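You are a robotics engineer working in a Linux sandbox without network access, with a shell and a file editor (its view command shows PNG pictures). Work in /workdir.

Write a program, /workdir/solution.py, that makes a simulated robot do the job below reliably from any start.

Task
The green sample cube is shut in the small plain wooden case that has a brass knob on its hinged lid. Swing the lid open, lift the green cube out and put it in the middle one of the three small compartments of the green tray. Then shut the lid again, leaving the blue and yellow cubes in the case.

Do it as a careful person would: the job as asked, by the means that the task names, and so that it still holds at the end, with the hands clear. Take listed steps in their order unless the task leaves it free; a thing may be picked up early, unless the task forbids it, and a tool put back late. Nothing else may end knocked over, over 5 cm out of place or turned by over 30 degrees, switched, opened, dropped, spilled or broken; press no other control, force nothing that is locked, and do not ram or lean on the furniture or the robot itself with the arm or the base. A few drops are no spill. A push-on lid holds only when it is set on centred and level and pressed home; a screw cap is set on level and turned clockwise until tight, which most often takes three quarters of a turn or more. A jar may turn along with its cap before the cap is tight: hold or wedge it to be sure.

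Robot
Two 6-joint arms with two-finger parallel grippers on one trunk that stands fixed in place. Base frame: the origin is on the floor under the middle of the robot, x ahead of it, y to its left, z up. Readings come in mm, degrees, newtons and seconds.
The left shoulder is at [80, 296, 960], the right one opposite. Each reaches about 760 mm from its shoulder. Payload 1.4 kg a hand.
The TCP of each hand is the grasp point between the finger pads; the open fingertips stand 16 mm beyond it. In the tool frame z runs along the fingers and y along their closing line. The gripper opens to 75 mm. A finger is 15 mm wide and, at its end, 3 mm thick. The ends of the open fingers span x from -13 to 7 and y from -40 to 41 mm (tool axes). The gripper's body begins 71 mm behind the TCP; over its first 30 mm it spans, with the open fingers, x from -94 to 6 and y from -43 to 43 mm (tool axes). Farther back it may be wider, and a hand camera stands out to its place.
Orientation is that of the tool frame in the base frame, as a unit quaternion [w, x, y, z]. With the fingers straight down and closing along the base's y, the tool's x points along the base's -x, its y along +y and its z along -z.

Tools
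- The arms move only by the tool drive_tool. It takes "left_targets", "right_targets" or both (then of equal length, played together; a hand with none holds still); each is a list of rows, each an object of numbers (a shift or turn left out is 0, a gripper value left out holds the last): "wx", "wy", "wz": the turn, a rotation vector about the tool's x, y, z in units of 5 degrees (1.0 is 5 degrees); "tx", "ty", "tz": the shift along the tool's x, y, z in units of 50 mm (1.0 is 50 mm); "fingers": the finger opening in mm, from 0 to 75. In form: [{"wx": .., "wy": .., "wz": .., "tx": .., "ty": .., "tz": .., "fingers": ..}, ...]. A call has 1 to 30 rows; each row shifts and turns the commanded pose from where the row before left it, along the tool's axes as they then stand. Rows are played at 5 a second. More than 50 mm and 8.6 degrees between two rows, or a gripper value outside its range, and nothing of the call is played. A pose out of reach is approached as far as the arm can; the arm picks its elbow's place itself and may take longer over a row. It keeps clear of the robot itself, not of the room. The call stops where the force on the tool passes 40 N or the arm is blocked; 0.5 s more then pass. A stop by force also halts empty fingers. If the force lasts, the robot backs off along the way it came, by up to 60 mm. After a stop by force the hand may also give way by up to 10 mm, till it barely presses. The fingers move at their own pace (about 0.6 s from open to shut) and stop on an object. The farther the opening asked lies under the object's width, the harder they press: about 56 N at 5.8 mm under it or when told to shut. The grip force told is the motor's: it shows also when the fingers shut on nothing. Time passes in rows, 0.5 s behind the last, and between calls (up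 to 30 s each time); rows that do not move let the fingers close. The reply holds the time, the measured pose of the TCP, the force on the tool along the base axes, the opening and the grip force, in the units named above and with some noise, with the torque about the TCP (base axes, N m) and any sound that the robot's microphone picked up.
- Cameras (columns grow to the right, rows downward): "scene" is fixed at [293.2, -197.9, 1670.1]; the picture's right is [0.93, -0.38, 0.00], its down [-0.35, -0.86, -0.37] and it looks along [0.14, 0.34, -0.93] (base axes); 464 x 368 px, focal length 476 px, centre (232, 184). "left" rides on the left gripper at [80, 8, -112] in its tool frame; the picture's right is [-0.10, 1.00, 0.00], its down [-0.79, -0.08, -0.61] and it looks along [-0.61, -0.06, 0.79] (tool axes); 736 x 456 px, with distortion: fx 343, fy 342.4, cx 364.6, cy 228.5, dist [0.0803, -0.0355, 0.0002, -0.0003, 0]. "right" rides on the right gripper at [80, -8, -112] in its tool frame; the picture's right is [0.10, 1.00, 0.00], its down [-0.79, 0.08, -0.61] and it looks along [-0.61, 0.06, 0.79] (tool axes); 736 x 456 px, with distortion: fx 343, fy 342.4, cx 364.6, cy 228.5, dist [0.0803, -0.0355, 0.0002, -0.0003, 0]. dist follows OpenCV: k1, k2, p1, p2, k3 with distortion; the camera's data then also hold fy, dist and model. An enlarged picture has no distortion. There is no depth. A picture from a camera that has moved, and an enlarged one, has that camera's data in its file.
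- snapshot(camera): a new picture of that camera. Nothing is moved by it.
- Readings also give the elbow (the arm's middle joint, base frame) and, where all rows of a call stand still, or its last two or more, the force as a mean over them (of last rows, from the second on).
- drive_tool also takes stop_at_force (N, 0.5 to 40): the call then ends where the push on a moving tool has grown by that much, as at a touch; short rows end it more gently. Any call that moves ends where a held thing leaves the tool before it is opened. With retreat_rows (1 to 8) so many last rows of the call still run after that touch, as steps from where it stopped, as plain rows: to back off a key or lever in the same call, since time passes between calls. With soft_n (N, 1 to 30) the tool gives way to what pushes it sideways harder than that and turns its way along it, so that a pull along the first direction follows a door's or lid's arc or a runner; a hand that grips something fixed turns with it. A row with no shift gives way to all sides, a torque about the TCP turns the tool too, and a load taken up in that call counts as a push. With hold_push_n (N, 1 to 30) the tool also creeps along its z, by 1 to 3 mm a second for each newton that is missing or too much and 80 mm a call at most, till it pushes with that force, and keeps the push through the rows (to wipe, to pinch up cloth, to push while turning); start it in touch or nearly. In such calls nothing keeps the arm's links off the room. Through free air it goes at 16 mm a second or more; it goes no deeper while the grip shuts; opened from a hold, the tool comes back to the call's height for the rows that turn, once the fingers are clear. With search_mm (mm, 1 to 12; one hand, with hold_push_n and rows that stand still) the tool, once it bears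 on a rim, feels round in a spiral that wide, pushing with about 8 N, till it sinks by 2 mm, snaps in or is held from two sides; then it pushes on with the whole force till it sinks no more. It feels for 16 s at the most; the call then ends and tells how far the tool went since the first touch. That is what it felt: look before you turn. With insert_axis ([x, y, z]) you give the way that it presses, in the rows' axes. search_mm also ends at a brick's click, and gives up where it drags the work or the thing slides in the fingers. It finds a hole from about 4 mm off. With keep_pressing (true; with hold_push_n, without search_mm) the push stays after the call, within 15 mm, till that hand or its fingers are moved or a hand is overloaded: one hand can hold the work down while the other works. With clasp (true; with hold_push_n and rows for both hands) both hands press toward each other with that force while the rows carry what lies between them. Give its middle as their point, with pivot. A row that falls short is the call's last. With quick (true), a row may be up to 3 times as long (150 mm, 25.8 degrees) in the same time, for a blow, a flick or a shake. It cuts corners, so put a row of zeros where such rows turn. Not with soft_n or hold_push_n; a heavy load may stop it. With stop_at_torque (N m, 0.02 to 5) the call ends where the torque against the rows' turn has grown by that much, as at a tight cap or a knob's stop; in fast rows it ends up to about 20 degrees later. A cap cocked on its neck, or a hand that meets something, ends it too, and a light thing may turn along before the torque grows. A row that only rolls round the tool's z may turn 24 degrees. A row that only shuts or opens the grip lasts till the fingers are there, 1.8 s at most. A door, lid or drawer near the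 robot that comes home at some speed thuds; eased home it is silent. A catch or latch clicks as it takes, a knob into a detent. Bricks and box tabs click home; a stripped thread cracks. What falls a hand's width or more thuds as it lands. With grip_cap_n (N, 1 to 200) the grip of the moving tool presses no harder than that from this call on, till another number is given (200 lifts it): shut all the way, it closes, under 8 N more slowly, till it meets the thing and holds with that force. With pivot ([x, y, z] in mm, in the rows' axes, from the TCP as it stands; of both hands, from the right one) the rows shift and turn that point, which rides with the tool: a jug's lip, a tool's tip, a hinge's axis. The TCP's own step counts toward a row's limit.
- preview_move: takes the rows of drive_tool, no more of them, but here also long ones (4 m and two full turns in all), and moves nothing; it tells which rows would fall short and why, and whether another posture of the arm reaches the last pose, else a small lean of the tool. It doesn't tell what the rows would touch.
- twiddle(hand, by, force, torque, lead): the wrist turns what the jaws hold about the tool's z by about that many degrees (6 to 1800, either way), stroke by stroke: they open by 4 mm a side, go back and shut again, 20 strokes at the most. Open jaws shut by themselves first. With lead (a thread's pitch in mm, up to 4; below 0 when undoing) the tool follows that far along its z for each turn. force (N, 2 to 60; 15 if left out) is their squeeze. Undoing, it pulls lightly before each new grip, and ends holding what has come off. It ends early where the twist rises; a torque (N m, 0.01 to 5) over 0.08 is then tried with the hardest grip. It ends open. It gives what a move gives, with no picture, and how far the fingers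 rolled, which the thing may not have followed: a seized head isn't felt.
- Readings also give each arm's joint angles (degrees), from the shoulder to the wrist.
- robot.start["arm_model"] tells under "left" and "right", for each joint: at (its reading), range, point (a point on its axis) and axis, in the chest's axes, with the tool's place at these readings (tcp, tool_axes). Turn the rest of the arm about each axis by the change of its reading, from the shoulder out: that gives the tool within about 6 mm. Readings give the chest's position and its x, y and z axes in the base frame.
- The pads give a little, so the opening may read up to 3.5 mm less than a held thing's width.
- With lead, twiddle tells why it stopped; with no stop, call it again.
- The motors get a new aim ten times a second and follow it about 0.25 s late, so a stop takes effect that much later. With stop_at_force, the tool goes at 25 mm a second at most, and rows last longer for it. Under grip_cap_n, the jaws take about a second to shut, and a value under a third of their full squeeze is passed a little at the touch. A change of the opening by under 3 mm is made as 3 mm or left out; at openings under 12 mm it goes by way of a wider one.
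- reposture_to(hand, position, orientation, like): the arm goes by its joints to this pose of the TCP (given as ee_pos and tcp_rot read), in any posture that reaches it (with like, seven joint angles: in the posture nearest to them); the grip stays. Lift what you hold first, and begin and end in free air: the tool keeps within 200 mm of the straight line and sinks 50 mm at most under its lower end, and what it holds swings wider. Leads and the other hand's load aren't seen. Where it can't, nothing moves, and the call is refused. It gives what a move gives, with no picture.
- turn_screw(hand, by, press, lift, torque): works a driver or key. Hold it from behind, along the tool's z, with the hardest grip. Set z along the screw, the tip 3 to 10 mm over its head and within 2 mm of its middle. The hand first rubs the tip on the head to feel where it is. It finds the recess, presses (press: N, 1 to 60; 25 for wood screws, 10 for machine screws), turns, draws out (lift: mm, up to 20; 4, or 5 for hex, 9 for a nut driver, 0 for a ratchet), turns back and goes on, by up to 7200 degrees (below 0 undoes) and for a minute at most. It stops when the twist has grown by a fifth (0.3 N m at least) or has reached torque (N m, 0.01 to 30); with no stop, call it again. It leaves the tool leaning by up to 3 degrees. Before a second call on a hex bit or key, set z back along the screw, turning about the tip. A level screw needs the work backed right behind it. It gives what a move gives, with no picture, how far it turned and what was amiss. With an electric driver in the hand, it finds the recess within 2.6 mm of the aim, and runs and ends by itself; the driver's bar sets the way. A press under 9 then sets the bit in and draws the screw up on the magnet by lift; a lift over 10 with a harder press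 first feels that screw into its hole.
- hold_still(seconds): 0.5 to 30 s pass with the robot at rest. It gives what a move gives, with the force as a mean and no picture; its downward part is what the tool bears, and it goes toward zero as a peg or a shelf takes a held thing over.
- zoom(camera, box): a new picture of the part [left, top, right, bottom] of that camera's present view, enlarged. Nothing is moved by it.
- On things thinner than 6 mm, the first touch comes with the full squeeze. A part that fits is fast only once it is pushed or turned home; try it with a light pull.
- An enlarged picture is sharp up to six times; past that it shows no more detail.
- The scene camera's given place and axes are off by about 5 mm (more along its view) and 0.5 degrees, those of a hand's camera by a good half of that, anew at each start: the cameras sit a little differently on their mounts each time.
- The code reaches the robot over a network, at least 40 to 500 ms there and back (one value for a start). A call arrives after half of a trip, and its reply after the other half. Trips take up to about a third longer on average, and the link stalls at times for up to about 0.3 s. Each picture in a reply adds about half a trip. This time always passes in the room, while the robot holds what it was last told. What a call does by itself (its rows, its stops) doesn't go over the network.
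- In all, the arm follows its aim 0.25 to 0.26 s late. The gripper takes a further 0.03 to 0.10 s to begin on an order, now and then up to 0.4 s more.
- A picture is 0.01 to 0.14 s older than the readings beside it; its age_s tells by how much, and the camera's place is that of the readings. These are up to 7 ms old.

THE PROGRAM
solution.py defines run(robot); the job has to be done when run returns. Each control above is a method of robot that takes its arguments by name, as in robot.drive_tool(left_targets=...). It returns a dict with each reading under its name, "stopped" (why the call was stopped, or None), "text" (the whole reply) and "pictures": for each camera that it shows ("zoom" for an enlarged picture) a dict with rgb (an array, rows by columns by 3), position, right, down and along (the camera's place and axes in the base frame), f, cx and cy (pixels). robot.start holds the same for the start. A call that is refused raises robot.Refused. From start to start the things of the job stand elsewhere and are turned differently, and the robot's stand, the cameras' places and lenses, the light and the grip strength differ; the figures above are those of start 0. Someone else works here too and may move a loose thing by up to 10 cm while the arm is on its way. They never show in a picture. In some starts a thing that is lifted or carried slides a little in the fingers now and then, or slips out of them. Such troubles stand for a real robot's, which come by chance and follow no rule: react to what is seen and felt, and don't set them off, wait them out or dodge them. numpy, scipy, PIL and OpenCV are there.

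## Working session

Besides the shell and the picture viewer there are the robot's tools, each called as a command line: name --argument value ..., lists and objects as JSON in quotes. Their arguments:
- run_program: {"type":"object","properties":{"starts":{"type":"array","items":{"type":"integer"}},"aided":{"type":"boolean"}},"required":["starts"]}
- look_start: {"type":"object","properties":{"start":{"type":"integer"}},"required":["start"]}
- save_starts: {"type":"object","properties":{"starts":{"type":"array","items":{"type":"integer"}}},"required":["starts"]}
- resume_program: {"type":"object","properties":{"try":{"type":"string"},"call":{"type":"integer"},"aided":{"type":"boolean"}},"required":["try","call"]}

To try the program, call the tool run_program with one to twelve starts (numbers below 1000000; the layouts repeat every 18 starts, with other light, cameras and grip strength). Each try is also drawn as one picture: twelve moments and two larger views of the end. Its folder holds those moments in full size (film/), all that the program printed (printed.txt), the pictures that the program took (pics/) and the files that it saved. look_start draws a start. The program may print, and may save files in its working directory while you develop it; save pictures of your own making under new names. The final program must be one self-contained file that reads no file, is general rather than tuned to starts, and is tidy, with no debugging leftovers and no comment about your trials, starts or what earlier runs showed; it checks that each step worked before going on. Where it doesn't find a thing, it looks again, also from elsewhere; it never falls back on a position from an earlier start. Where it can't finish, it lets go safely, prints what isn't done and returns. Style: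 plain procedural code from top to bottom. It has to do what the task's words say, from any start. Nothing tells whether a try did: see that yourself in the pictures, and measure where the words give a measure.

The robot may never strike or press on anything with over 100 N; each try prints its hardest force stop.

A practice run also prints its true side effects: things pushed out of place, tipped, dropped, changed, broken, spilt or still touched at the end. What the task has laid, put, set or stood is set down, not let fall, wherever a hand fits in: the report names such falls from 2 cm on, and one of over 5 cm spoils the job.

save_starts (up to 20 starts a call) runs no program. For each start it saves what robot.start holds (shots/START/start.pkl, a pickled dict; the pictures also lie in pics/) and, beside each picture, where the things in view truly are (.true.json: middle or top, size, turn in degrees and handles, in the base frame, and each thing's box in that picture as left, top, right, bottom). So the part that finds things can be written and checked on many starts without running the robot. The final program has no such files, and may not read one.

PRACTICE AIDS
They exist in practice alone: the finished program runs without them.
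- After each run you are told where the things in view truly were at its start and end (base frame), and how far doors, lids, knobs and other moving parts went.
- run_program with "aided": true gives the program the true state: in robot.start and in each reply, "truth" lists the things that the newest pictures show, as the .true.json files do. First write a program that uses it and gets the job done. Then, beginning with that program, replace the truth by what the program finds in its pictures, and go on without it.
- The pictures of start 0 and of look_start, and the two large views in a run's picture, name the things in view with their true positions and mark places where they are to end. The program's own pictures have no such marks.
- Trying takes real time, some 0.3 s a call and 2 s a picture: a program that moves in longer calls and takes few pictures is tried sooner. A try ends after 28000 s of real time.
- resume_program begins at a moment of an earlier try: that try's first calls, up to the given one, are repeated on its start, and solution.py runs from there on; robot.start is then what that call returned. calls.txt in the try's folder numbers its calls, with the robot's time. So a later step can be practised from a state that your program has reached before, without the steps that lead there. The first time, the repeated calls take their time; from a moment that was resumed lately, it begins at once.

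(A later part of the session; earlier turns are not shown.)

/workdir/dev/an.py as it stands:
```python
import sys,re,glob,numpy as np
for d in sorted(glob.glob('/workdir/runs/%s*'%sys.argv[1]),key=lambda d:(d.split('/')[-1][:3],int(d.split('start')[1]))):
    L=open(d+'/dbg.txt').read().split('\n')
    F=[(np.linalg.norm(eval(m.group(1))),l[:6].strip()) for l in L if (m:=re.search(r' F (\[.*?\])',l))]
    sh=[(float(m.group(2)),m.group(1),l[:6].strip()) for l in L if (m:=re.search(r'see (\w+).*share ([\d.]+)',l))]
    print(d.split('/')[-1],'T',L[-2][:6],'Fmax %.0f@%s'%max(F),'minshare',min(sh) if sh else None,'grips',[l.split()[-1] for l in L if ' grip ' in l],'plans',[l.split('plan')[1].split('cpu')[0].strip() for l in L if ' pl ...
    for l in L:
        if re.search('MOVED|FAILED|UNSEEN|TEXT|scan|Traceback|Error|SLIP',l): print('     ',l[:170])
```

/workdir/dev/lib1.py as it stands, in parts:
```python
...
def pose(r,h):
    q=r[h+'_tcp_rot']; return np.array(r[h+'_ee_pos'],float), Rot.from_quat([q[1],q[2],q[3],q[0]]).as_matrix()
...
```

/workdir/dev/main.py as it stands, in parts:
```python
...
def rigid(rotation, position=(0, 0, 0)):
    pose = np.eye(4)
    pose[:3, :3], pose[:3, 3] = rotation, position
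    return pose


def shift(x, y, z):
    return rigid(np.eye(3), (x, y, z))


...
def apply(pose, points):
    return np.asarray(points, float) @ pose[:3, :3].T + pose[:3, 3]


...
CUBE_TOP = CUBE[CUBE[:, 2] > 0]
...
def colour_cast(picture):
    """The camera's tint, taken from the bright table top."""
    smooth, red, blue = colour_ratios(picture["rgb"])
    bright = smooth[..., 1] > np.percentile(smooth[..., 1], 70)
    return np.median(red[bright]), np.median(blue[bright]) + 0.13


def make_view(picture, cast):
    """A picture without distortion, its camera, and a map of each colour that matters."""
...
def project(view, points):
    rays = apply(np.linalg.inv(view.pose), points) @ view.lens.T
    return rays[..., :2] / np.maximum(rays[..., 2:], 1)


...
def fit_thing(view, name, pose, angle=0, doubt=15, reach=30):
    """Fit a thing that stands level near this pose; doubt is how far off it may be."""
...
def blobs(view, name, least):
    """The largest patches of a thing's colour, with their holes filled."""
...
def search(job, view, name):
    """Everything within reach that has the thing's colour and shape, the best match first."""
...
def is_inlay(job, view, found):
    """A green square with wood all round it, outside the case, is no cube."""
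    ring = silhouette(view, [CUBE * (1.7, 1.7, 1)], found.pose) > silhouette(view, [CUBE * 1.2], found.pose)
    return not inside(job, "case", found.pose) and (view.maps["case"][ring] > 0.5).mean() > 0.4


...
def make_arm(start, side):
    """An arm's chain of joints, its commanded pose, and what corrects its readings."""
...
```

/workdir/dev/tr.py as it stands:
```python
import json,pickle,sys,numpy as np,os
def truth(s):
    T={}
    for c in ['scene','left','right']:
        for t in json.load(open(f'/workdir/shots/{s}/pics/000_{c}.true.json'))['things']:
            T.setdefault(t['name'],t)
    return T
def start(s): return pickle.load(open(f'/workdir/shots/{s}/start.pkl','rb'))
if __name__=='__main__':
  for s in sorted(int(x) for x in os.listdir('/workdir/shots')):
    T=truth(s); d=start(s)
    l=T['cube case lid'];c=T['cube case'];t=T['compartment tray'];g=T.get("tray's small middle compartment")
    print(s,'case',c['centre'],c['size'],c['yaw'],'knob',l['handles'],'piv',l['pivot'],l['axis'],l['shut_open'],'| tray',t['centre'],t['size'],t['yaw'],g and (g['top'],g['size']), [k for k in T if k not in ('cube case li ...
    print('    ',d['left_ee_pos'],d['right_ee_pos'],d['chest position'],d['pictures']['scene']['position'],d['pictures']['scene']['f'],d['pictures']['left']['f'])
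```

run_program --starts '[1,3,4,9,10,11,12,13,14,15,16,17]'

```text
start 1: the program ran to its end; ended at 160 s after 90 calls; force stops 0; side effects: none; picture: runs/011_start1/film.png
truly, at the start (base frame, mm): cube case lid middle [490.0, 121.0, 802.0], turned to -0.0 degrees (shut 0.0, open 105.0); tray's small middle compartment top [387.0, -200.0, 754.0], turned -90.0 degrees; cube case middle [490.0, 120.0, 774.0], turned 180.0 degrees; compartment tray middle [460.0, -200.0, 767.0], turned -90.0 degrees; read key middle [658.0, 112.0, 776.0], slid to -0.0 (shut 0.0, open 2.0)
truly, at the end (base frame, mm): cube case lid middle [481.0, 117.0, 802.0], turned to -0.0 degrees (shut 0.0, open 105.0); cube middle [389.0, -201.0, 769.0], turned -91.0 degrees; tray's small middle compartment top [387.0, -200.0, 754.0], turned -90.0 degrees; cube middle [574.0, -469.0, 765.0], turned -90.0 degrees; cube middle [573.0, -508.0, 765.0], turned -88.0 degrees; cube middle [576.0, -431.0, 765.0], turned -96.0 degrees; cube middle [576.0, -547.0, 765.0], turned -87.0 degrees; compartment tray middle [460.0, -200.0, 767.0], turned -90.0 degrees; cube middle [432.0, 138.0, 770.0], turned -90.0 degrees; sorting board middle [610.0, 360.0, 758.0], turned -90.0 degrees
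truly, parts that move: cube case lid turns from 0 (shut) to 105 (open) degrees: -0 at the start, -0 to 105 on the way, -0 at the end; read key slides from 0 (shut) to 2 (open) mm: -0 at the start, -0 to -0 on the way, -0 at the end; turntable key slides from 0 (shut) to 2 (open) mm: -0 at the start, -0 to -0 on the way, -0 at the end
Done: the green cube is in its compartment and the lid is shut.

start 3: the program ran to its end; ended at 147 s after 95 calls; force stops 0; side effects: none; picture: runs/011_start3/film.png
truly, at the start (base frame, mm): cube case lid middle [540.0, 121.0, 802.0], turned to -0.0 degrees (shut 0.0, open 105.0); tray's small middle compartment top [437.0, -200.0, 754.0], turned -90.0 degrees; cube case middle [540.0, 120.0, 774.0], turned 180.0 degrees; compartment tray middle [510.0, -200.0, 767.0], turned -90.0 degrees
truly, at the end (base frame, mm): cube case lid middle [535.0, 121.0, 802.0], turned to -0.0 degrees (shut 0.0, open 105.0); cube middle [438.0, -198.0, 769.0], turned -90.0 degrees; tray's small middle compartment top [437.0, -200.0, 754.0], turned -90.0 degrees; cube middle [624.0, -469.0, 765.0], turned -90.0 degrees; cube middle [623.0, -508.0, 765.0], turned -88.0 degrees; cube middle [626.0, -431.0, 765.0], turned -96.0 degrees; cube middle [626.0, -547.0, 765.0], turned -87.0 degrees; compartment tray middle [510.0, -200.0, 767.0], turned -90.0 degrees
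truly, parts that move: cube case lid turns from 0 (shut) to 105 (open) degrees: -0 at the start, -0 to 105 on the way, -0 at the end; read key slides from 0 (shut) to 2 (open) mm: -0 at the start, -0 to -0 on the way, -0 at the end; turntable key slides from 0 (shut) to 2 (open) mm: -0 at the start, -0 to -0 on the way, -0 at the end
Done: the green cube is in its compartment and the lid is shut.

start 4: the program ran to its end; ended at 171 s after 86 calls; force stops 0; side effects: none; picture: runs/011_start4/film.png
truly, at the start (base frame, mm): cube case lid middle [540.0, 171.0, 802.0], turned to -0.0 degrees (shut 0.0, open 105.0); tray's small middle compartment top [437.0, -150.0, 754.0], turned -90.0 degrees; compartment tray middle [510.0, -150.0, 767.0], turned -90.0 degrees; cube case middle [540.0, 170.0, 774.0], turned 180.0 degrees
truly, at the end (base frame, mm): cube case lid middle [538.0, 169.0, 802.0], turned to -0.0 degrees (shut 0.0, open 105.0); cube middle [436.0, -151.0, 769.0], turned -120.0 degrees; tray's small middle compartment top [437.0, -150.0, 754.0], turned -90.0 degrees; cube middle [490.0, 190.0, 770.0], turned -90.0 degrees; cube middle [624.0, -458.0, 765.0], turned -88.0 degrees; cube middle [626.0, -497.0, 765.0], turned -87.0 degrees; cube middle [624.0, -419.0, 765.0], turned -90.0 degrees; cube middle [626.0, -381.0, 765.0], turned -96.0 degrees
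truly, parts that move: cube case lid turns from 0 (shut) to 105 (open) degrees: -0 at the start, -0 to 105 on the way, -0 at the end; read key slides from 0 (shut) to 2 (open) mm: -0 at the start, -0 to -0 on the way, -0 at the end; turntable key slides from 0 (shut) to 2 (open) mm: -0 at the start, -0 to -0 on the way, -0 at the end
Done: the green cube is in its compartment and the lid is shut.

start 9: the program ran to its end; ended at 155 s after 86 calls; force stops 0; side effects: none; picture: runs/011_start9/film.png
truly, at the start (base frame, mm): cube case lid middle [590.0, 171.0, 802.0], turned to -0.0 degrees (shut 0.0, open 105.0); tray's small middle compartment top [487.0, -150.0, 754.0], turned -90.0 degrees; cube case middle [590.0, 170.0, 774.0], turned 180.0 degrees; compartment tray middle [560.0, -150.0, 767.0], turned -90.0 degrees
truly, at the end (base frame, mm): cube case lid middle [582.0, 171.0, 802.0], turned to -0.0 degrees (shut 0.0, open 105.0); cube middle [488.0, -148.0, 769.0], turned -98.0 degrees; tray's small middle compartment top [487.0, -150.0, 754.0], turned -90.0 degrees
truly, parts that move: cube case lid turns from 0 (shut) to 105 (open) degrees: -0 at the start, -0 to 105 on the way, -0 at the end; read key slides from 0 (shut) to 2 (open) mm: -0 at the start, -0 to -0 on the way, -0 at the end; turntable key slides from 0 (shut) to 2 (open) mm: -0 at the start, -0 to -0 on the way, -0 at the end
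Done: the green cube is in its compartment and the lid is shut.

start 10: the program ran to its end; ended at 141 s after 94 calls; force stops 0; side effects: none; picture: runs/011_start10/film.png
truly, at the start (base frame, mm): cube case lid middle [540.0, 121.0, 802.0], turned to -0.0 degrees (shut 0.0, open 105.0); tray's small middle compartment top [437.0, -200.0, 754.0], turned -90.0 degrees; cube case middle [540.0, 120.0, 774.0], turned 180.0 degrees; compartment tray middle [510.0, -200.0, 767.0], turned -90.0 degrees
truly, at the end (base frame, mm): cube case lid middle [537.0, 123.0, 802.0], turned to -0.0 degrees (shut 0.0, open 105.0); cube middle [439.0, -199.0, 769.0], turned -90.0 degrees; tray's small middle compartment top [437.0, -200.0, 754.0], turned -90.0 degrees; cube middle [624.0, -469.0, 765.0], turned -90.0 degrees; cube middle [623.0, -508.0, 765.0], turned -88.0 degrees; cube middle [626.0, -431.0, 765.0], turned -96.0 degrees; cube middle [626.0, -547.0, 765.0], turned -87.0 degrees; compartment tray middle [510.0, -200.0, 767.0], turned -90.0 degrees
truly, parts that move: cube case lid turns from 0 (shut) to 105 (open) degrees: -0 at the start, -0 to 105 on the way, -0 at the end; read key slides from 0 (shut) to 2 (open) mm: -0 at the start, -0 to -0 on the way, -0 at the end; turntable key slides from 0 (shut) to 2 (open) mm: -0 at the start, -0 to -0 on the way, -0 at the end
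Done: the green cube is in its compartment and the lid is shut.

start 11: the program ran to its end; ended at 144 s after 89 calls; force stops 0; side effects: none; picture: runs/011_start11/film.png
truly, at the start (base frame, mm): cube case lid middle [540.0, 121.0, 802.0], turned to -0.0 degrees (shut 0.0, open 105.0); tray's small middle compartment top [437.0, -200.0, 754.0], turned -90.0 degrees; cube case middle [540.0, 120.0, 774.0], turned 180.0 degrees; compartment tray middle [510.0, -200.0, 767.0], turned -90.0 degrees
truly, at the end (base frame, mm): cube case lid middle [532.0, 120.0, 802.0], turned to -0.0 degrees (shut 0.0, open 105.0); cube middle [438.0, -201.0, 769.0], turned -110.0 degrees; tray's small middle compartment top [437.0, -200.0, 754.0], turned -90.0 degrees; cube middle [624.0, -469.0, 765.0], turned -90.0 degrees; cube middle [623.0, -508.0, 765.0], turned -88.0 degrees; cube middle [626.0, -431.0, 765.0], turned -96.0 degrees; cube middle [626.0, -547.0, 765.0], turned -87.0 degrees; compartment tray middle [510.0, -200.0, 767.0], turned -90.0 degrees
truly, parts that move: cube case lid turns from 0 (shut) to 105 (open) degrees: -0 at the start, -0 to 105 on the way, -0 at the end; read key slides from 0 (shut) to 2 (open) mm: -0 at the start, -0 to -0 on the way, -0 at the end; turntable key slides from 0 (shut) to 2 (open) mm: -0 at the start, -0 to -0 on the way, -0 at the end
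Done: the green cube is in its compartment and the lid is shut.

start 12: the program ran to its end; ended at 167 s after 83 calls; force stops 0; side effects: none; picture: runs/011_start12/film.png
truly, at the start (base frame, mm): cube case lid middle [540.0, 121.0, 802.0], turned to -0.0 degrees (shut 0.0, open 105.0); tray's small middle compartment top [437.0, -200.0, 754.0], turned -90.0 degrees; compartment tray middle [510.0, -200.0, 767.0], turned -90.0 degrees; cube case middle [540.0, 120.0, 774.0], turned 180.0 degrees
truly, at the end (base frame, mm): cube case lid middle [537.0, 120.0, 802.0], turned to -0.0 degrees (shut 0.0, open 105.0); cube middle [439.0, -199.0, 769.0], turned -98.0 degrees; tray's small middle compartment top [437.0, -200.0, 754.0], turned -90.0 degrees; cube middle [624.0, -469.0, 765.0], turned -90.0 degrees; cube middle [623.0, -508.0, 765.0], turned -88.0 degrees; cube middle [626.0, -431.0, 765.0], turned -96.0 degrees; compartment tray middle [510.0, -200.0, 767.0], turned -90.0 degrees; cube middle [626.0, -547.0, 765.0], turned -87.0 degrees
truly, parts that move: cube case lid turns from 0 (shut) to 105 (open) degrees: -0 at the start, -0 to 105 on the way, -0 at the end; read key slides from 0 (shut) to 2 (open) mm: -0 at the start, -0 to -0 on the way, -0 at the end; turntable key slides from 0 (shut) to 2 (open) mm: -0 at the start, -0 to -0 on the way, -0 at the end
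Done: the green cube is in its compartment and the lid is shut.

start 13: the program ran to its end; ended at 158 s after 83 calls; force stops 0; side effects: none; picture: runs/011_start13/film.png
truly, at the start (base frame, mm): cube case lid middle [540.0, 121.0, 802.0], turned to -0.0 degrees (shut 0.0, open 105.0); tray's small middle compartment top [437.0, -200.0, 754.0], turned -90.0 degrees; cube case middle [540.0, 120.0, 774.0], turned 180.0 degrees; compartment tray middle [510.0, -200.0, 767.0], turned -90.0 degrees
truly, at the end (base frame, mm): cube case lid middle [537.0, 122.0, 802.0], turned to -0.0 degrees (shut 0.0, open 105.0); cube middle [437.0, -202.0, 769.0], turned -120.0 degrees; tray's small middle compartment top [437.0, -200.0, 754.0], turned -90.0 degrees; cube middle [624.0, -469.0, 765.0], turned -90.0 degrees; cube middle [623.0, -508.0, 765.0], turned -88.0 degrees; cube middle [626.0, -431.0, 765.0], turned -96.0 degrees; compartment tray middle [510.0, -200.0, 767.0], turned -90.0 degrees; cube middle [626.0, -547.0, 765.0], turned -87.0 degrees
truly, parts that move: cube case lid turns from 0 (shut) to 105 (open) degrees: -0 at the start, -0 to 105 on the way, -0 at the end; read key slides from 0 (shut) to 2 (open) mm: -0 at the start, -0 to -0 on the way, -0 at the end; turntable key slides from 0 (shut) to 2 (open) mm: -0 at the start, -0 to -0 on the way, -0 at the end
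Done: the green cube is in its compartment and the lid is shut.

start 14: the program ran to its end; ended at 147 s after 88 calls; force stops 0; side effects: none; picture: runs/011_start14/film.png
truly, at the start (base frame, mm): cube case lid middle [540.0, 121.0, 802.0], turned to -0.0 degrees (shut 0.0, open 105.0); tray's small middle compartment top [437.0, -200.0, 754.0], turned -90.0 degrees; compartment tray middle [510.0, -200.0, 767.0], turned -90.0 degrees; cube case middle [540.0, 120.0, 774.0], turned 180.0 degrees
truly, at the end (base frame, mm): cube case lid middle [537.0, 120.0, 802.0], turned to -0.0 degrees (shut 0.0, open 105.0); cube middle [437.0, -202.0, 769.0], turned -61.0 degrees; tray's small middle compartment top [437.0, -200.0, 754.0], turned -90.0 degrees; cube middle [624.0, -469.0, 765.0], turned -90.0 degrees; cube middle [623.0, -508.0, 765.0], turned -88.0 degrees; cube middle [626.0, -431.0, 765.0], turned -96.0 degrees; compartment tray middle [510.0, -200.0, 767.0], turned -90.0 degrees; cube middle [626.0, -547.0, 765.0], turned -87.0 degrees
truly, parts that move: cube case lid turns from 0 (shut) to 105 (open) degrees: -0 at the start, -0 to 105 on the way, -0 at the end; read key slides from 0 (shut) to 2 (open) mm: -0 at the start, -0 to -0 on the way, -0 at the end; turntable key slides from 0 (shut) to 2 (open) mm: -0 at the start, -0 to -0 on the way, -0 at the end
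Done: the green cube is in its compartment and the lid is shut.

start 15: the program ran to its end; ended at 149 s after 84 calls; force stops 0; side effects: none; picture: runs/011_start15/film.png
truly, at the start (base frame, mm): cube case lid middle [540.0, 121.0, 802.0], turned to -0.0 degrees (shut 0.0, open 105.0); tray's small middle compartment top [437.0, -200.0, 754.0], turned -90.0 degrees; cube case middle [540.0, 120.0, 774.0], turned 180.0 degrees; compartment tray middle [510.0, -200.0, 767.0], turned -90.0 degrees
truly, at the end (base frame, mm): cube case lid middle [536.0, 121.0, 802.0], turned to -0.0 degrees (shut 0.0, open 105.0); cube middle [435.0, -202.0, 769.0], turned -120.0 degrees; tray's small middle compartment top [437.0, -200.0, 754.0], turned -90.0 degrees; cube middle [624.0, -469.0, 765.0], turned -90.0 degrees; cube middle [623.0, -508.0, 765.0], turned -88.0 degrees; cube middle [626.0, -431.0, 765.0], turned -96.0 degrees; cube middle [626.0, -547.0, 765.0], turned -87.0 degrees; compartment tray middle [510.0, -200.0, 767.0], turned -90.0 degrees
truly, parts that move: cube case lid turns from 0 (shut) to 105 (open) degrees: -0 at the start, -0 to 105 on the way, -0 at the end; read key slides from 0 (shut) to 2 (open) mm: -0 at the start, -0 to -0 on the way, -0 at the end; turntable key slides from 0 (shut) to 2 (open) mm: -0 at the start, -0 to -0 on the way, -0 at the end
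Done: the green cube is in its compartment and the lid is shut.

start 16: the program ran to its end; ended at 131 s after 86 calls; force stops 0; side effects: none; picture: runs/011_start16/film.png
truly, at the start (base frame, mm): cube case lid middle [540.0, 121.0, 802.0], turned to -0.0 degrees (shut 0.0, open 105.0); tray's small middle compartment top [437.0, -200.0, 754.0], turned -90.0 degrees; compartment tray middle [510.0, -200.0, 767.0], turned -90.0 degrees; cube case middle [540.0, 120.0, 774.0], turned 180.0 degrees
truly, at the end (base frame, mm): cube case lid middle [536.0, 119.0, 802.0], turned to -0.0 degrees (shut 0.0, open 105.0); cube middle [436.0, -201.0, 769.0], turned -60.0 degrees; tray's small middle compartment top [437.0, -200.0, 754.0], turned -90.0 degrees; cube middle [624.0, -469.0, 765.0], turned -90.0 degrees; cube middle [623.0, -508.0, 765.0], turned -88.0 degrees; cube middle [626.0, -431.0, 765.0], turned -96.0 degrees; compartment tray middle [510.0, -200.0, 767.0], turned -90.0 degrees; cube middle [626.0, -547.0, 765.0], turned -87.0 degrees
truly, parts that move: cube case lid turns from 0 (shut) to 105 (open) degrees: -0 at the start, -0 to 105 on the way, -0 at the end; read key slides from 0 (shut) to 2 (open) mm: -0 at the start, -0 to -0 on the way, -0 at the end; turntable key slides from 0 (shut) to 2 (open) mm: -0 at the start, -0 to -0 on the way, -0 at the end
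Done: the green cube is in its compartment and the lid is shut.

start 17: the program ran to its end; ended at 198 s after 115 calls; force stops 0; side effects: none; picture: runs/011_start17/film.png
truly, at the start (base frame, mm): cube case lid middle [540.0, 121.0, 802.0], turned to -0.0 degrees (shut 0.0, open 105.0); tray's small middle compartment top [437.0, -200.0, 754.0], turned -90.0 degrees; compartment tray middle [510.0, -200.0, 767.0], turned -90.0 degrees; cube case middle [540.0, 120.0, 774.0], turned 180.0 degrees
truly, at the end (base frame, mm): cube case lid middle [535.0, 38.0, 856.0], turned to 105.0 degrees (shut 0.0, open 105.0); cube middle [536.0, 117.0, 770.0], turned -90.0 degrees; tray's small middle compartment top [437.0, -200.0, 754.0], turned -90.0 degrees; cube middle [488.0, 95.0, 770.0], turned -90.0 degrees; cube middle [488.0, 139.0, 770.0], turned -90.0 degrees; cube case middle [536.0, 117.0, 774.0], turned 180.0 degrees; cube middle [584.0, 95.0, 770.0], turned -90.0 degrees; cube middle [584.0, 139.0, 770.0], turned -91.0 degrees; read key middle [708.0, 112.0, 776.0], slid to -0.0 (shut 0.0, open 2.0); colour reader middle [730.0, 130.0, 765.0], turned -90.0 degrees; sorting board middle [660.0, 360.0, 758.0], turned -90.0 degrees; compartment tray middle [510.0, -200.0, 767.0], turned -90.0 degrees; turntable key middle [904.0, 170.0, 772.0], slid to -0.0 (shut 0.0, open 2.0)
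truly, parts that move: cube case lid turns from 0 (shut) to 105 (open) degrees: -0 at the start, -0 to 105 on the way, 105 at the end; read key slides from 0 (shut) to 2 (open) mm: -0 at the start, -0 to -0 on the way, -0 at the end; turntable key slides from 0 (shut) to 2 (open) mm: -0 at the start, -0 to -0 on the way, -0 at the end
Not done
```

```bash
cd /workdir; python dev/an.py 011 | cut -c1-200; sed -n '/follow_arc/,$p' runs/011_start17/dbg.txt | cut -c1-200 | head -60
```

```text
011_start1 T  156.3 Fmax 13@107.7 minshare (0.79, 'case', '36.9') grips ['17.1', '29.4', '17.1'] plans ['left -30 78', "('right', 45, 44)", 'left -30 78']
011_start3 T  146.6 Fmax 17@66.2 minshare (0.76, 'case', '120.3') grips ['17.1', '29.2', '17.2'] plans ['left -30 78', "('right', 50, 44)", 'left -30 78']
        88.2   >> scan
        93.4    see cube MOVED [ 440.4 -202.8  766.5] yaw 0.6 lid 0.0 n 20 share 1.00 twist [-1.2 -0.2  1. ] offset [-3.7  5.2 -2.8] img 16 
       137.9   >> scan
       143.6    see cube MOVED [ 441.3 -195.4  766.9] yaw 89.0 lid 0.0 n 40 share 1.00 twist [ 0.4 -0.8 -0.4] offset [-2.7  3.8  2.5] img 26 
011_start4 T  166.2 Fmax 12@88.7 minshare (0.8, 'case', '40.4') grips ['17.1', '29.3', '17.3'] plans ['left -30 72', "('left', 30, 44)", 'left -30 72']
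011_start9 T  151.3 Fmax 17@82.4 minshare (0.72, 'case', '66.8') grips ['17.1', '29.3', '17.4'] plans ['left -30 72', "('left', 50, 44)", 'left -30 72']
011_start10 T  138.7 Fmax 13@71.9 minshare (0.72, 'case', '121.6') grips ['17.1', '29.3', '17.3'] plans ['left -30 78', "('right', 50, 44)", 'left -30 78']
       132.7    TEXT None ['heard: thud']
011_start11 T  141.1 Fmax 14@83.6 minshare (0.8, 'case', '104.8') grips ['17.2', '29.2', '17.3'] plans ['left -30 78', "('left', 45, 44)", 'left -30 78']
       134.9    TEXT None ['heard: thud']
011_start12 T  162.8 Fmax 16@93.1 minshare (0.73, 'case', '142.1') grips ['17.1', '29.3', '17.1'] plans ['left -30 78', "('left', 50, 44)", 'left -30 78']
011_start13 T  153.7 Fmax 13@84.8 minshare (0.76, 'case', '35.2') grips ['17.1', '29.3', '17.4'] plans ['left -30 78', "('left', 40, 44)", 'left -30 78']
011_start14 T  146.9 Fmax 12@73.5 minshare (0.7, 'case', '120.7') grips ['17.0', '29.2', '17.2'] plans ['left -30 78', "('left', 45, 44)", 'left -30 78']
        86.5   >> scan
        92.5    see cube MOVED [ 440.2 -197.6  769.3] yaw 30.7 lid 0.0 n 21 share 1.00 twist [-1.5 -2.5  1.1] offset [-4.3  4.2  0.1] img 15 
       138.4   >> scan
       143.8    see cube MOVED [ 438.4 -199.3  769.8] yaw 28.5 lid 0.0 n 40 share 1.00 twist [ 1.3  1.3 -1.6] offset [-0.3  1.9 -0.4] img 25 
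011_start15 T  146.4 Fmax 13@106.2 minshare (0.74, 'case', '30.1') grips ['17.0', '29.2', '17.4'] plans ['left -30 78', "('left', 40, 44)", 'left -30 78']
011_start16 T  129.1 Fmax 15@71.4 minshare (0.75, 'case', '28.8') grips ['17.2', '29.3', '17.4'] plans ['left -30 78', "('left', 40, 44)", 'left -30 78']
011_start17 T  198.2 Fmax 13@68.7 minshare (0.77, 'case', '155.8') grips ['17.0'] plans ['left -30 78', "('right', 50, 44)", "('right', 50, 44)", "('right', 50, 44)", "('right', 50, 44)", "('right', 5
        54.3   see case MOVED [534.8 124.9 759.5] yaw -0.5 lid 105.5 n 132 share 0.83 twist [-2.4  1.5  1.7] offset [0. 0. 0.] img 9 
        54.3  take_cube FAILED
        68.7   see case MOVED [535.5 124.3 760.4] yaw -0.5 lid 105.2 n 124 share 0.82 twist [-2.9  1.2  2.4] offset [0. 0. 0.] img 10 
        68.7  take_cube FAILED
        83.6   see case MOVED [534.7 124.7 760.1] yaw -0.5 lid 105.4 n 128 share 0.84 twist [-2.6  1.5  2.1] offset [0. 0. 0.] img 11 
        83.6  take_cube FAILED
        97.8   see case MOVED [534.8 124.9 760.6] yaw -0.5 lid 105.2 n 122 share 0.80 twist [-2.8  1.2  2.5] offset [0. 0. 0.] img 12 
        97.8  take_cube FAILED
       112.2   see case MOVED [535.1 124.7 760.5] yaw -0.5 lid 105.2 n 121 share 0.81 twist [-2.9  1.2  2.5] offset [0. 0. 0.] img 13 
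       112.2  take_cube FAILED
       126.3   see case MOVED [534.7 124.6 760.5] yaw -0.5 lid 104.8 n 120 share 0.81 twist [-2.7  1.4  2.3] offset [0. 0. 0.] img 14 
       126.3  take_cube FAILED
       140.5   see case MOVED [535.1 124.5 760.3] yaw -0.5 lid 105.3 n 124 share 0.83 twist [-2.8  1.3  2.5] offset [0. 0. 0.] img 15 
       140.5  take_cube FAILED
       155.8   see case MOVED [533.8 123.6 760.4] yaw -0.5 lid 103.8 n 117 share 0.77 twist [-2.7  1.4  2.1] offset [0. 0. 0.] img 16 
       155.8  take_cube FAILED
       169.8   see case MOVED [533.7 123.5 760.6] yaw -0.5 lid 103.9 n 116 share 0.77 twist [-2.7  1.4  2. ] offset [0. 0. 0.] img 17 
       169.8  take_cube FAILED
       184.2   see case MOVED [535.2 124.5 760.1] yaw -0.5 lid 105.4 n 129 share 0.85 twist [-2.6  1.3  2.1] offset [0. 0. 0.] img 18 
       184.2  take_cube FAILED
       198.2   see case MOVED [534.6 125.  759.8] yaw -0.5 lid 105.4 n 123 share 0.81 twist [-2.5  1.5  1.7] offset [0. 0. 0.] img 19 
       198.2  take_cube FAILED
  21.2   >> follow_arc
  23.6    move l ok [532.3 145.  850.5] 9 err [ 0.2  3.2 -2.8] q [ 23.  32. 102.   6. 100. -24.] F [0.9, 0.7, -2.5] open 17.0
  23.6    see case same [537.5 119.9 736.5] yaw 0.0 lid 22.4 n 156 share 0.89 twist [-4.1 -2.5  2. ] offset [-5.3  3.4 -5.3] img 5 
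  26.6    move l ok [533.4 111.5 881.1] 10 err [-0.8  1.4  0.6] q [ 34.  36.  93.  13. 120. -35.] F [-1.9, 3.0, -0.1] open 17.0
  26.6    see case same [537.5 119.9 736.5] yaw 0.0 lid 50.8 n 135 share 0.89 twist [-3.6 -2.9  1.6] offset [-4.  -0.3 -6.9] img 6 
  29.4    move l ok [533.9  66.4 891.5] 9 err [-0.4 -0.   2.3] q [ 41.  43.  83.  16. 135. -48.] F [-3.5, 6.9, 1.2] open 17.0
  29.4    see case same [537.5 119.9 736.5] yaw 0.0 lid 74.0 n 119 share 0.77 twist [-3.  -3.4  3. ] offset [-5.3  0.9 -8.1] img 7 
  32.0    move l ok [532.1  27.5 887.5] 8 err [-0.8 -1.3  1.6] q [ 46.  52.  76.  16. 143. -63.] F [-6.1, 9.3, 2.6] open 17.0
  32.0    see case same [537.5 119.9 736.5] yaw 0.0 lid 95.1 n 136 share 0.91 twist [-4.  -3.5  2.3] offset [-8.2  5.1 -5.7] img 8 
  36.2    move l ok [528.6  16.5 886.6] 16 err [0.1 0.8 1. ] q [ 48.  56.  71.  18. 146. -67.] F [-1.9, 5.0, 1.4] open 17.0
  39.4   move l ok [469.5 -29.9 910.8] 2 err [ 0.2 -1.  -6.2] q [ 56.  58.  61.  39. 150. -53.] F [-2.4, 7.4, -1.4] open 46.2
  39.4  >> survey
  44.2    move l ok [ 270.   470.  1009.2] 2 err [ 0.2 -0.7 -2.6] q [-32.   2.  95.  76.  90. -34.] F [-4.4, -4.1, -4.6] open 46.2
  44.2   scene case [533.  117.4 737.3] yaw -0.5 lid 104.3 cpu 0.6
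  44.2   scene tray [ 506.5 -201.1  747.7] yaw 0.1 lid 104.3 cpu 0.3
  44.2   scene cube [532.6 117.5 755.8] yaw 89.6 lid 104.3 cpu 0.6
  44.2  plan ('right', 50, 44) cpu 2.1
  44.2  >> take_cube
  54.3   move r ok [467.3 118.  859.2] 2 err [ 2.1 -1.7  0.1] q [ 53.  53.  63.  28. 128.  42.] F [-6.1, -9.6, -0.7] open 75.1
  54.3   see case MOVED [534.8 124.9 759.5] yaw -0.5 lid 105.5 n 132 share 0.83 twist [-2.4  1.5  1.7] offset [0. 0. 0.] img 9 
  54.3  take_cube FAILED
  54.3  >> survey
  58.9    move r ok [ 269.8 -470.  1009.2] 2 err [-2.6  0.5 -1.6] q [-39.   0.  97.  75.  81. -37.] F [-3.8, 5.2, -3.5] open 75.1
  58.9   scene case [533.  117.4 737.4] yaw -0.5 lid 104.3 cpu 0.7
  58.9   scene tray [ 506.5 -201.1  747.7] yaw 0.1 lid 104.3 cpu 0.2
  58.9   scene cube [532.6 117.5 755.8] yaw 89.6 lid 104.3 cpu 0.4
  58.9  plan ('right', 50, 44) cpu 1.9
  58.9  >> take_cube
  68.7   move r ok [467.3 118.  859.2] 2 err [ 1.3 -2.7  1.4] q [ 54.  51.  68.  24. 129.  44.] F [-7.9, -10.1, -0.2] open 75.1
  68.7   see case MOVED [535.5 124.3 760.4] yaw -0.5 lid 105.2 n 124 share 0.82 twist [-2.9  1.2  2.4] offset [0. 0. 0.] img 10 
  68.7  take_cube FAILED
  68.7  >> survey
  73.4    move r ok [ 269.8 -470.  1009.2] 2 err [-4.2  0.2 -5.1] q [-39.   2.  96.  76.  81. -36.] F [-4.1, 3.1, -3.0] open 75.1
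  73.4   scene case [533.  117.4 737.4] yaw -0.5 lid 104.3 cpu 0.6
  73.4   scene tray [ 506.5 -201.1  747.7] yaw 0.1 lid 104.3 cpu 0.3
  73.4   scene cube [532.6 117.5 755.8] yaw 89.6 lid 104.3 cpu 0.5
  73.4  plan ('right', 50, 44) cpu 2.2
  73.4  >> take_cube
  83.6   move r ok [467.3 118.  859.2] 2 err [ 2.2 -0.5 -0.4] q [ 54.  52.  67.  25. 129.  44.] F [-4.9, -7.4, 0.5] open 75.1
  83.6   see case MOVED [534.7 124.7 760.1] yaw -0.5 lid 105.4 n 128 share 0.84 twist [-2.6  1.5  2.1] offset [0. 0. 0.] img 11 
  83.6  take_cube FAILED
  83.6  >> survey
  88.3    move r ok [ 269.8 -470.  1009.2] 2 err [-3.4  2.2 -3.9] q [-39.   0.  97.  75.  81. -36.] F [-4.1, 4.2, -2.9] open 75.1
  88.3   scene case [532.9 117.4 737.5] yaw -0.5 lid 104.3 cpu 0.5
  88.3   scene tray [ 506.5 -201.1  747.7] yaw 0.1 lid 104.3 cpu 0.2
  88.3   scene cube [532.6 117.5 755.8] yaw 89.6 lid 104.3 cpu 0.5
  88.3  plan ('right', 50, 44) cpu 1.7
  88.3  >> take_cube
  97.8   move r ok [467.3 118.  859.2] 2 err [ 0.8 -0.9 -3.6] q [ 54.  53.  66.  25. 129.  44.] F [-5.9, -7.0, 0.0] open 75.1
  97.8   see case MOVED [534.8 124.9 760.6] yaw -0.5 lid 105.2 n 122 share 0.80 twist [-2.8  1.2  2.5] offset [0. 0. 0.] img 12 
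  97.8  take_cube FAILED
  97.8  >> survey
 102.4    move r ok [ 269.8 -470.  1009.2] 2 err [ 0.8 -2.2 -2.8] q [-39.   2.  96.  76.  81. -36.] F [-3.8, 5.0, -4.0] open 75.1
 102.4   scene case [532.9 117.4 737.5] yaw -0.5 lid 104.3 cpu 0.4
 102.4   scene tray [ 506.5 -201.1  747.6] yaw 0.1 lid 104.3 cpu 0.3
 102.4   scene cube [532.6 117.5 755.8] yaw 89.6 lid 104.3 cpu 0.4
 102.4  plan ('right', 50, 44) cpu 2.1
 102.4  >> take_cube
 112.2   move r ok [467.3 118.  859.2] 2 err [-0.9 -2.2 -0.9] q [ 54.  51.  68.  24. 129.  44.] F [-5.5, -7.3, -0.1] open 75.1
 112.2   see case MOVED [535.1 124.7 760.5] yaw -0.5 lid 105.2 n 121 share 0.81 twist [-2.9  1.2  2.5] offset [0. 0. 0.] img 13 
```

View /workdir/runs/011_start17/film.png

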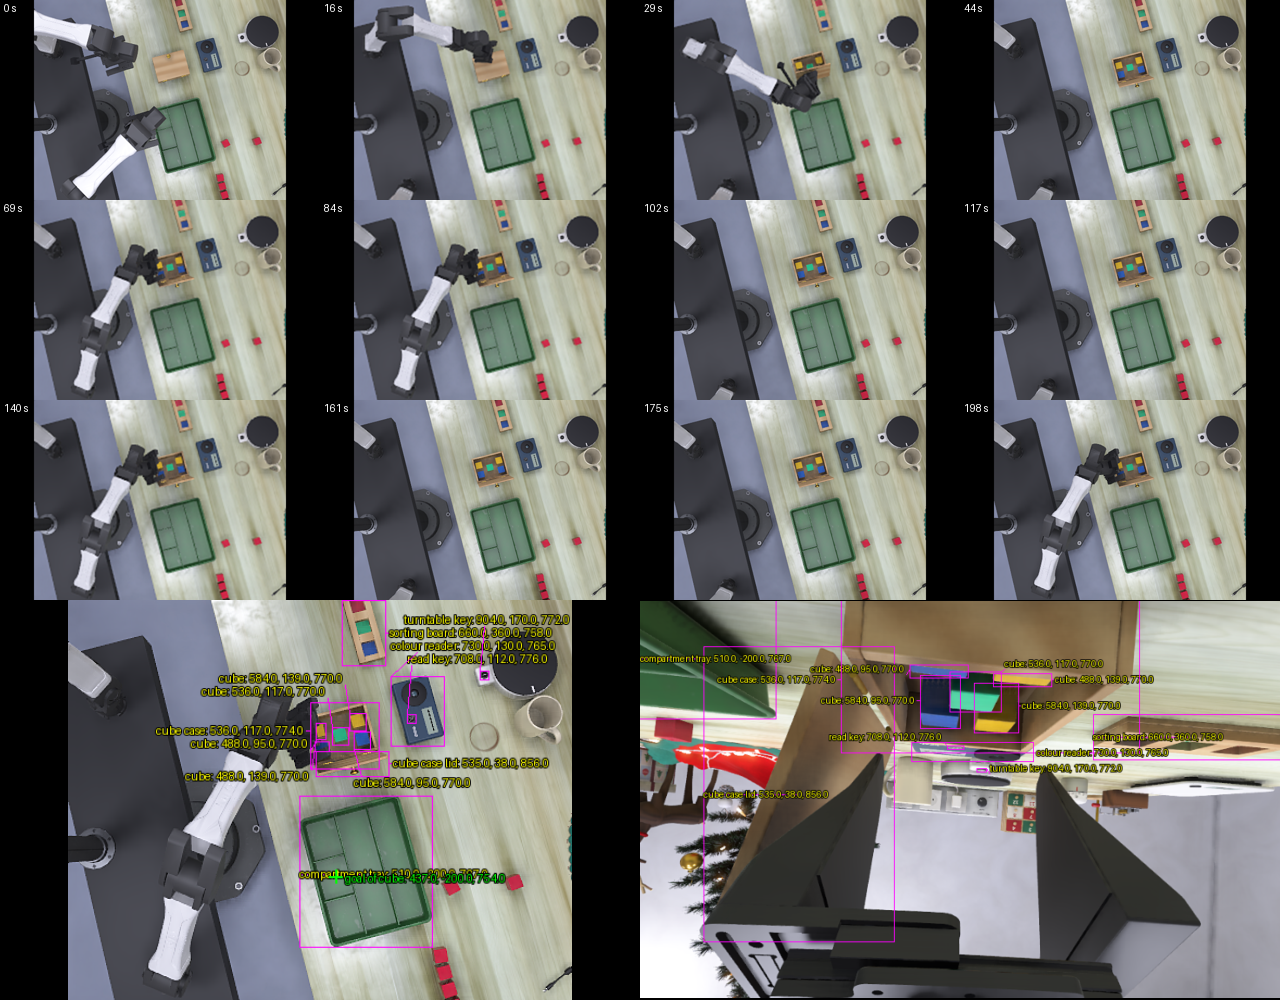

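```bash
cd /workdir/dev; cat > t8.py <<'E'
# cube in the whole scene pictures of runs
from main import *; from ld import pic; import sys,glob
from tr import start
np.set_printoptions(precision=1,suppress=True,linewidth=220)
d=start(0); job=SimpleNamespace(things={},known={},table=748,arms={s:make_arm(d,s) for s in('left','right')})
ims=[]
for run in sorted(sum([glob.glob('/workdir/runs/%s*'%a) for a in sys.argv[1:]],[])):
    cast=colour_cast(pic(run,'000_scene'))
    fs=sorted(glob.glob(run+'/pics/*_scene.png'))[2:4]
    for f in fs:
        p=pic(run,f.split('/')[-1][:3]); v=make_view(p,cast)
        r=[x for x in search(job,v,'cube') if x.pose[1,3]<280]
        if not r or r[0].share<0.8:
            print(f,[(x.pose[:3,3],x.share,x.count) for x in r],[b.sum() for b in blobs(v,'cube',40)])
            ims.append(np.hstack([p['rgb'][...,::-1]]+[cv2.applyColorMap(np.uint8(np.clip(v.maps[k]*s,0,255)),cv2.COLORMAP_JET) for k,s in(('cube',255),('faces',90))]))
if ims: cv2.imwrite('/tmp/m.png',np.vstack(ims[:4]))
E
python t8.py 010 011
```

```text
/workdir/runs/010_start6/pics/026_scene.png [] [np.uint64(111)]
```

View /tmp/m.png

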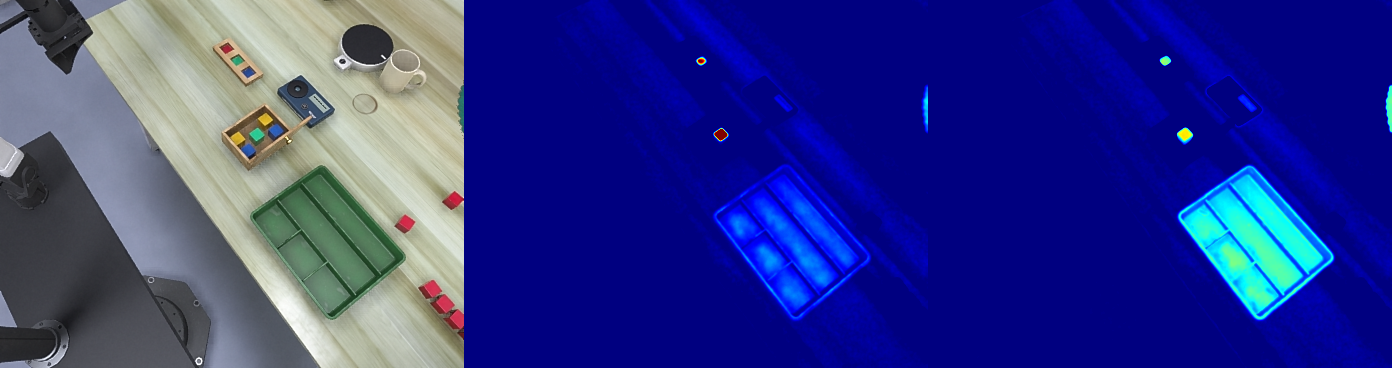

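```bash
cd /workdir/dev; cat > t9.py <<'E'
# replay the scene surveys of runs
import main; from main import *; from ld import pic; import sys,glob
from tr import start
np.set_printoptions(precision=1,suppress=True,linewidth=220)
d=start(0); ims=[]
for run in sorted(sum([glob.glob('/workdir/runs/%s*'%a) for a in sys.argv[1:]],[])):
    job=SimpleNamespace(things={},known={},table=748,arms={s:make_arm(d,s) for s in('left','right')})
    cast=colour_cast(pic(run,'000_scene'))
    for f in sorted(glob.glob(run+'/pics/*_scene.png'))[2:5]:
        n=int(f.split('/')[-1][:3]); v=make_view(pic(run,'%03d'%n),cast)
        r=[x for x in search(job,v,'cube') if x.pose[1,3]<280]
        if not r: print(f,'no rough'); continue
        for k in range(n+3,n+6):
            if not glob.glob(run+'/pics/%03d_zoom.png'%k): break
            p=pic(run,'%03d'%k); z=make_view(p,cast); c=project(z,r[0].pose[:3,3])
            if not(50<c[0]<400 and 50<c[1]<320): continue
            g=fit_thing(z,'cube',r[0].pose,0,reach=12); job.things['case']=shift(540,150,750)@rigid(np.eye(3)*3)
            if g.share<0.85 or is_inlay(job,z,g):
                print(f,k,g.share,g.count,g.pose[:3,3],r[0].pose[:3,3],is_inlay(job,z,g))
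                im=p['rgb'][...,::-1].copy()
                for P,col in((r[0].pose,(255,0,0)),(g.pose,(0,0,255))): cv2.polylines(im,[np.int32(project(z,apply(P,CUBE_TOP[[0,1,3,2]])))],True,col)
                ims.append(np.hstack([im]+[cv2.applyColorMap(np.uint8(np.clip(z.maps[k]*s,0,255)),cv2.COLORMAP_JET) for k,s in(('cube',255),('faces',90))]))
if ims: cv2.imwrite('/tmp/m.png',np.vstack(ims[:4]))
E
python t9.py 010 011; grep -B3 -A1 '>> scan' ../runs/011_start14/dbg.txt | cut -c1-150; ls ../runs/011_start14/pics | grep png | tr '\n' ' '
```

```text
/workdir/runs/010_start2/pics/060_scene.png 63 0.8085106382978723 76 [ 493.8 -150.6  765.4] [ 493.2 -151.   766.9] False
/workdir/runs/010_start2/pics/085_scene.png 88 0.8085106382978723 76 [ 493.8 -150.6  765.4] [ 493.3 -151.   766.9] False
/workdir/runs/010_start3/pics/077_scene.png 80 0.6142857142857143 43 [ 432.6 -196.7  766.1] [ 432.8 -197.1  766.9] False
/workdir/runs/010_start6/pics/026_scene.png no rough
/workdir/runs/010_start7/pics/083_scene.png 86 0.8382352941176471 57 [ 438.2 -200.2  765.4] [ 438.5 -199.3  766.9] False
/workdir/runs/010_start8/pics/056_scene.png 59 0.7386363636363636 65 [ 380.  -202.5  765.9] [ 380.5 -203.3  766.9] False
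/workdir/runs/010_start8/pics/090_scene.png 93 0.7159090909090909 63 [ 380.  -202.5  765.9] [ 380.6 -203.4  766.9] False
/workdir/runs/011_start11/pics/073_scene.png 76 0.8208955223880597 55 [ 430.5 -197.1  765.4] [ 430.7 -196.6  767. ] False
/workdir/runs/011_start14/pics/061_scene.png 64 0.5675675675675675 42 [ 439.6 -198.6  766.8] [ 439.2 -199.3  767. ] False
/workdir/runs/011_start14/pics/100_scene.png 103 0.581081081081081 43 [ 439.6 -198.6  766.8] [ 439.2 -199.3  767. ] False
/workdir/runs/011_start3/pics/070_scene.png 73 0.5888888888888889 53 [ 438.  -196.5  766.4] [ 437.3 -196.3  766.9] False
/workdir/runs/011_start3/pics/108_scene.png 111 0.6 54 [ 438.  -196.4  766.3] [ 437.1 -196.3  766.9] False
/workdir/runs/011_start4/pics/064_scene.png 67 0.6153846153846154 56 [ 436.5 -150.1  766.4] [ 437.5 -150.1  767. ] False
/workdir/runs/011_start4/pics/104_scene.png 107 0.6483516483516484 59 [ 436.4 -150.2  766.4] [ 437.3 -150.3  766.9] False
/workdir/runs/011_start9/pics/065_scene.png 68 0.7058823529411765 48 [ 495.9 -152.8  765.9] [ 495.8 -152.1  766.9] False
/workdir/runs/011_start9/pics/102_scene.png 105 0.6703296703296703 61 [ 495.4 -152.7  765.8] [ 495.9 -152.1  766.9] False
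  86.5   scene case [539.3 120.9 747.4] yaw -0.2 lid 104.6 cpu 0.3
  86.5   scene tray [ 512.3 -196.1  750.4] yaw 0.1 lid 104.6 cpu 0.3
  86.5   scene cube False lid 104.6 cpu 0.3
  86.5   >> scan
  92.5    move l ok [454.7 170.5 953.2] 1 err [-0.9 -0.5  0.4] q [ 18.  21.  87.  49.  85. -11.] F [-7.5, 2.6, -2.9] open 75.0
--
 138.4   scene case [538.6 122.6 750.4] yaw 0.6 lid 0.0 cpu 0.6
 138.4   scene tray [ 512.3 -196.3  750.2] yaw 0.1 lid 0.0 cpu 0.2
 138.4   scene cube False lid 0.0 cpu 0.3
 138.4   >> scan
 143.8    move r ok [ 355.5 -246.5  955.4] 1 err [ 1.1  0.6 -0.6] q [  8.  -6. 116.  46.  81. -20.] F [-3.0, -0.3, 0.5] open 75.0
000_left.png 000_right.png 000_scene.png 002_scene.png 003_zoom.png 004_zoom.png 008_left.png 011_left.png 014_left.png 018_left.png 020_left.png 023_left.png 025_left.png 032_scene.png 033_zoom.png 034_zoom.png 035_zoom.png 039_left.png 043_left.png 051_left.png 053_left.png 061_scene.png 062_zoom.png 063_zoom.png 064_zoom.png 068_left.png 073_left.png 077_left.png 080_left.png 083_left.png 087_left.png 089_left.png 092_left.png 094_left.png 100_scene.png 101_zoom.png 102_zoom.png 103_zoom.png 106_right.png 
```

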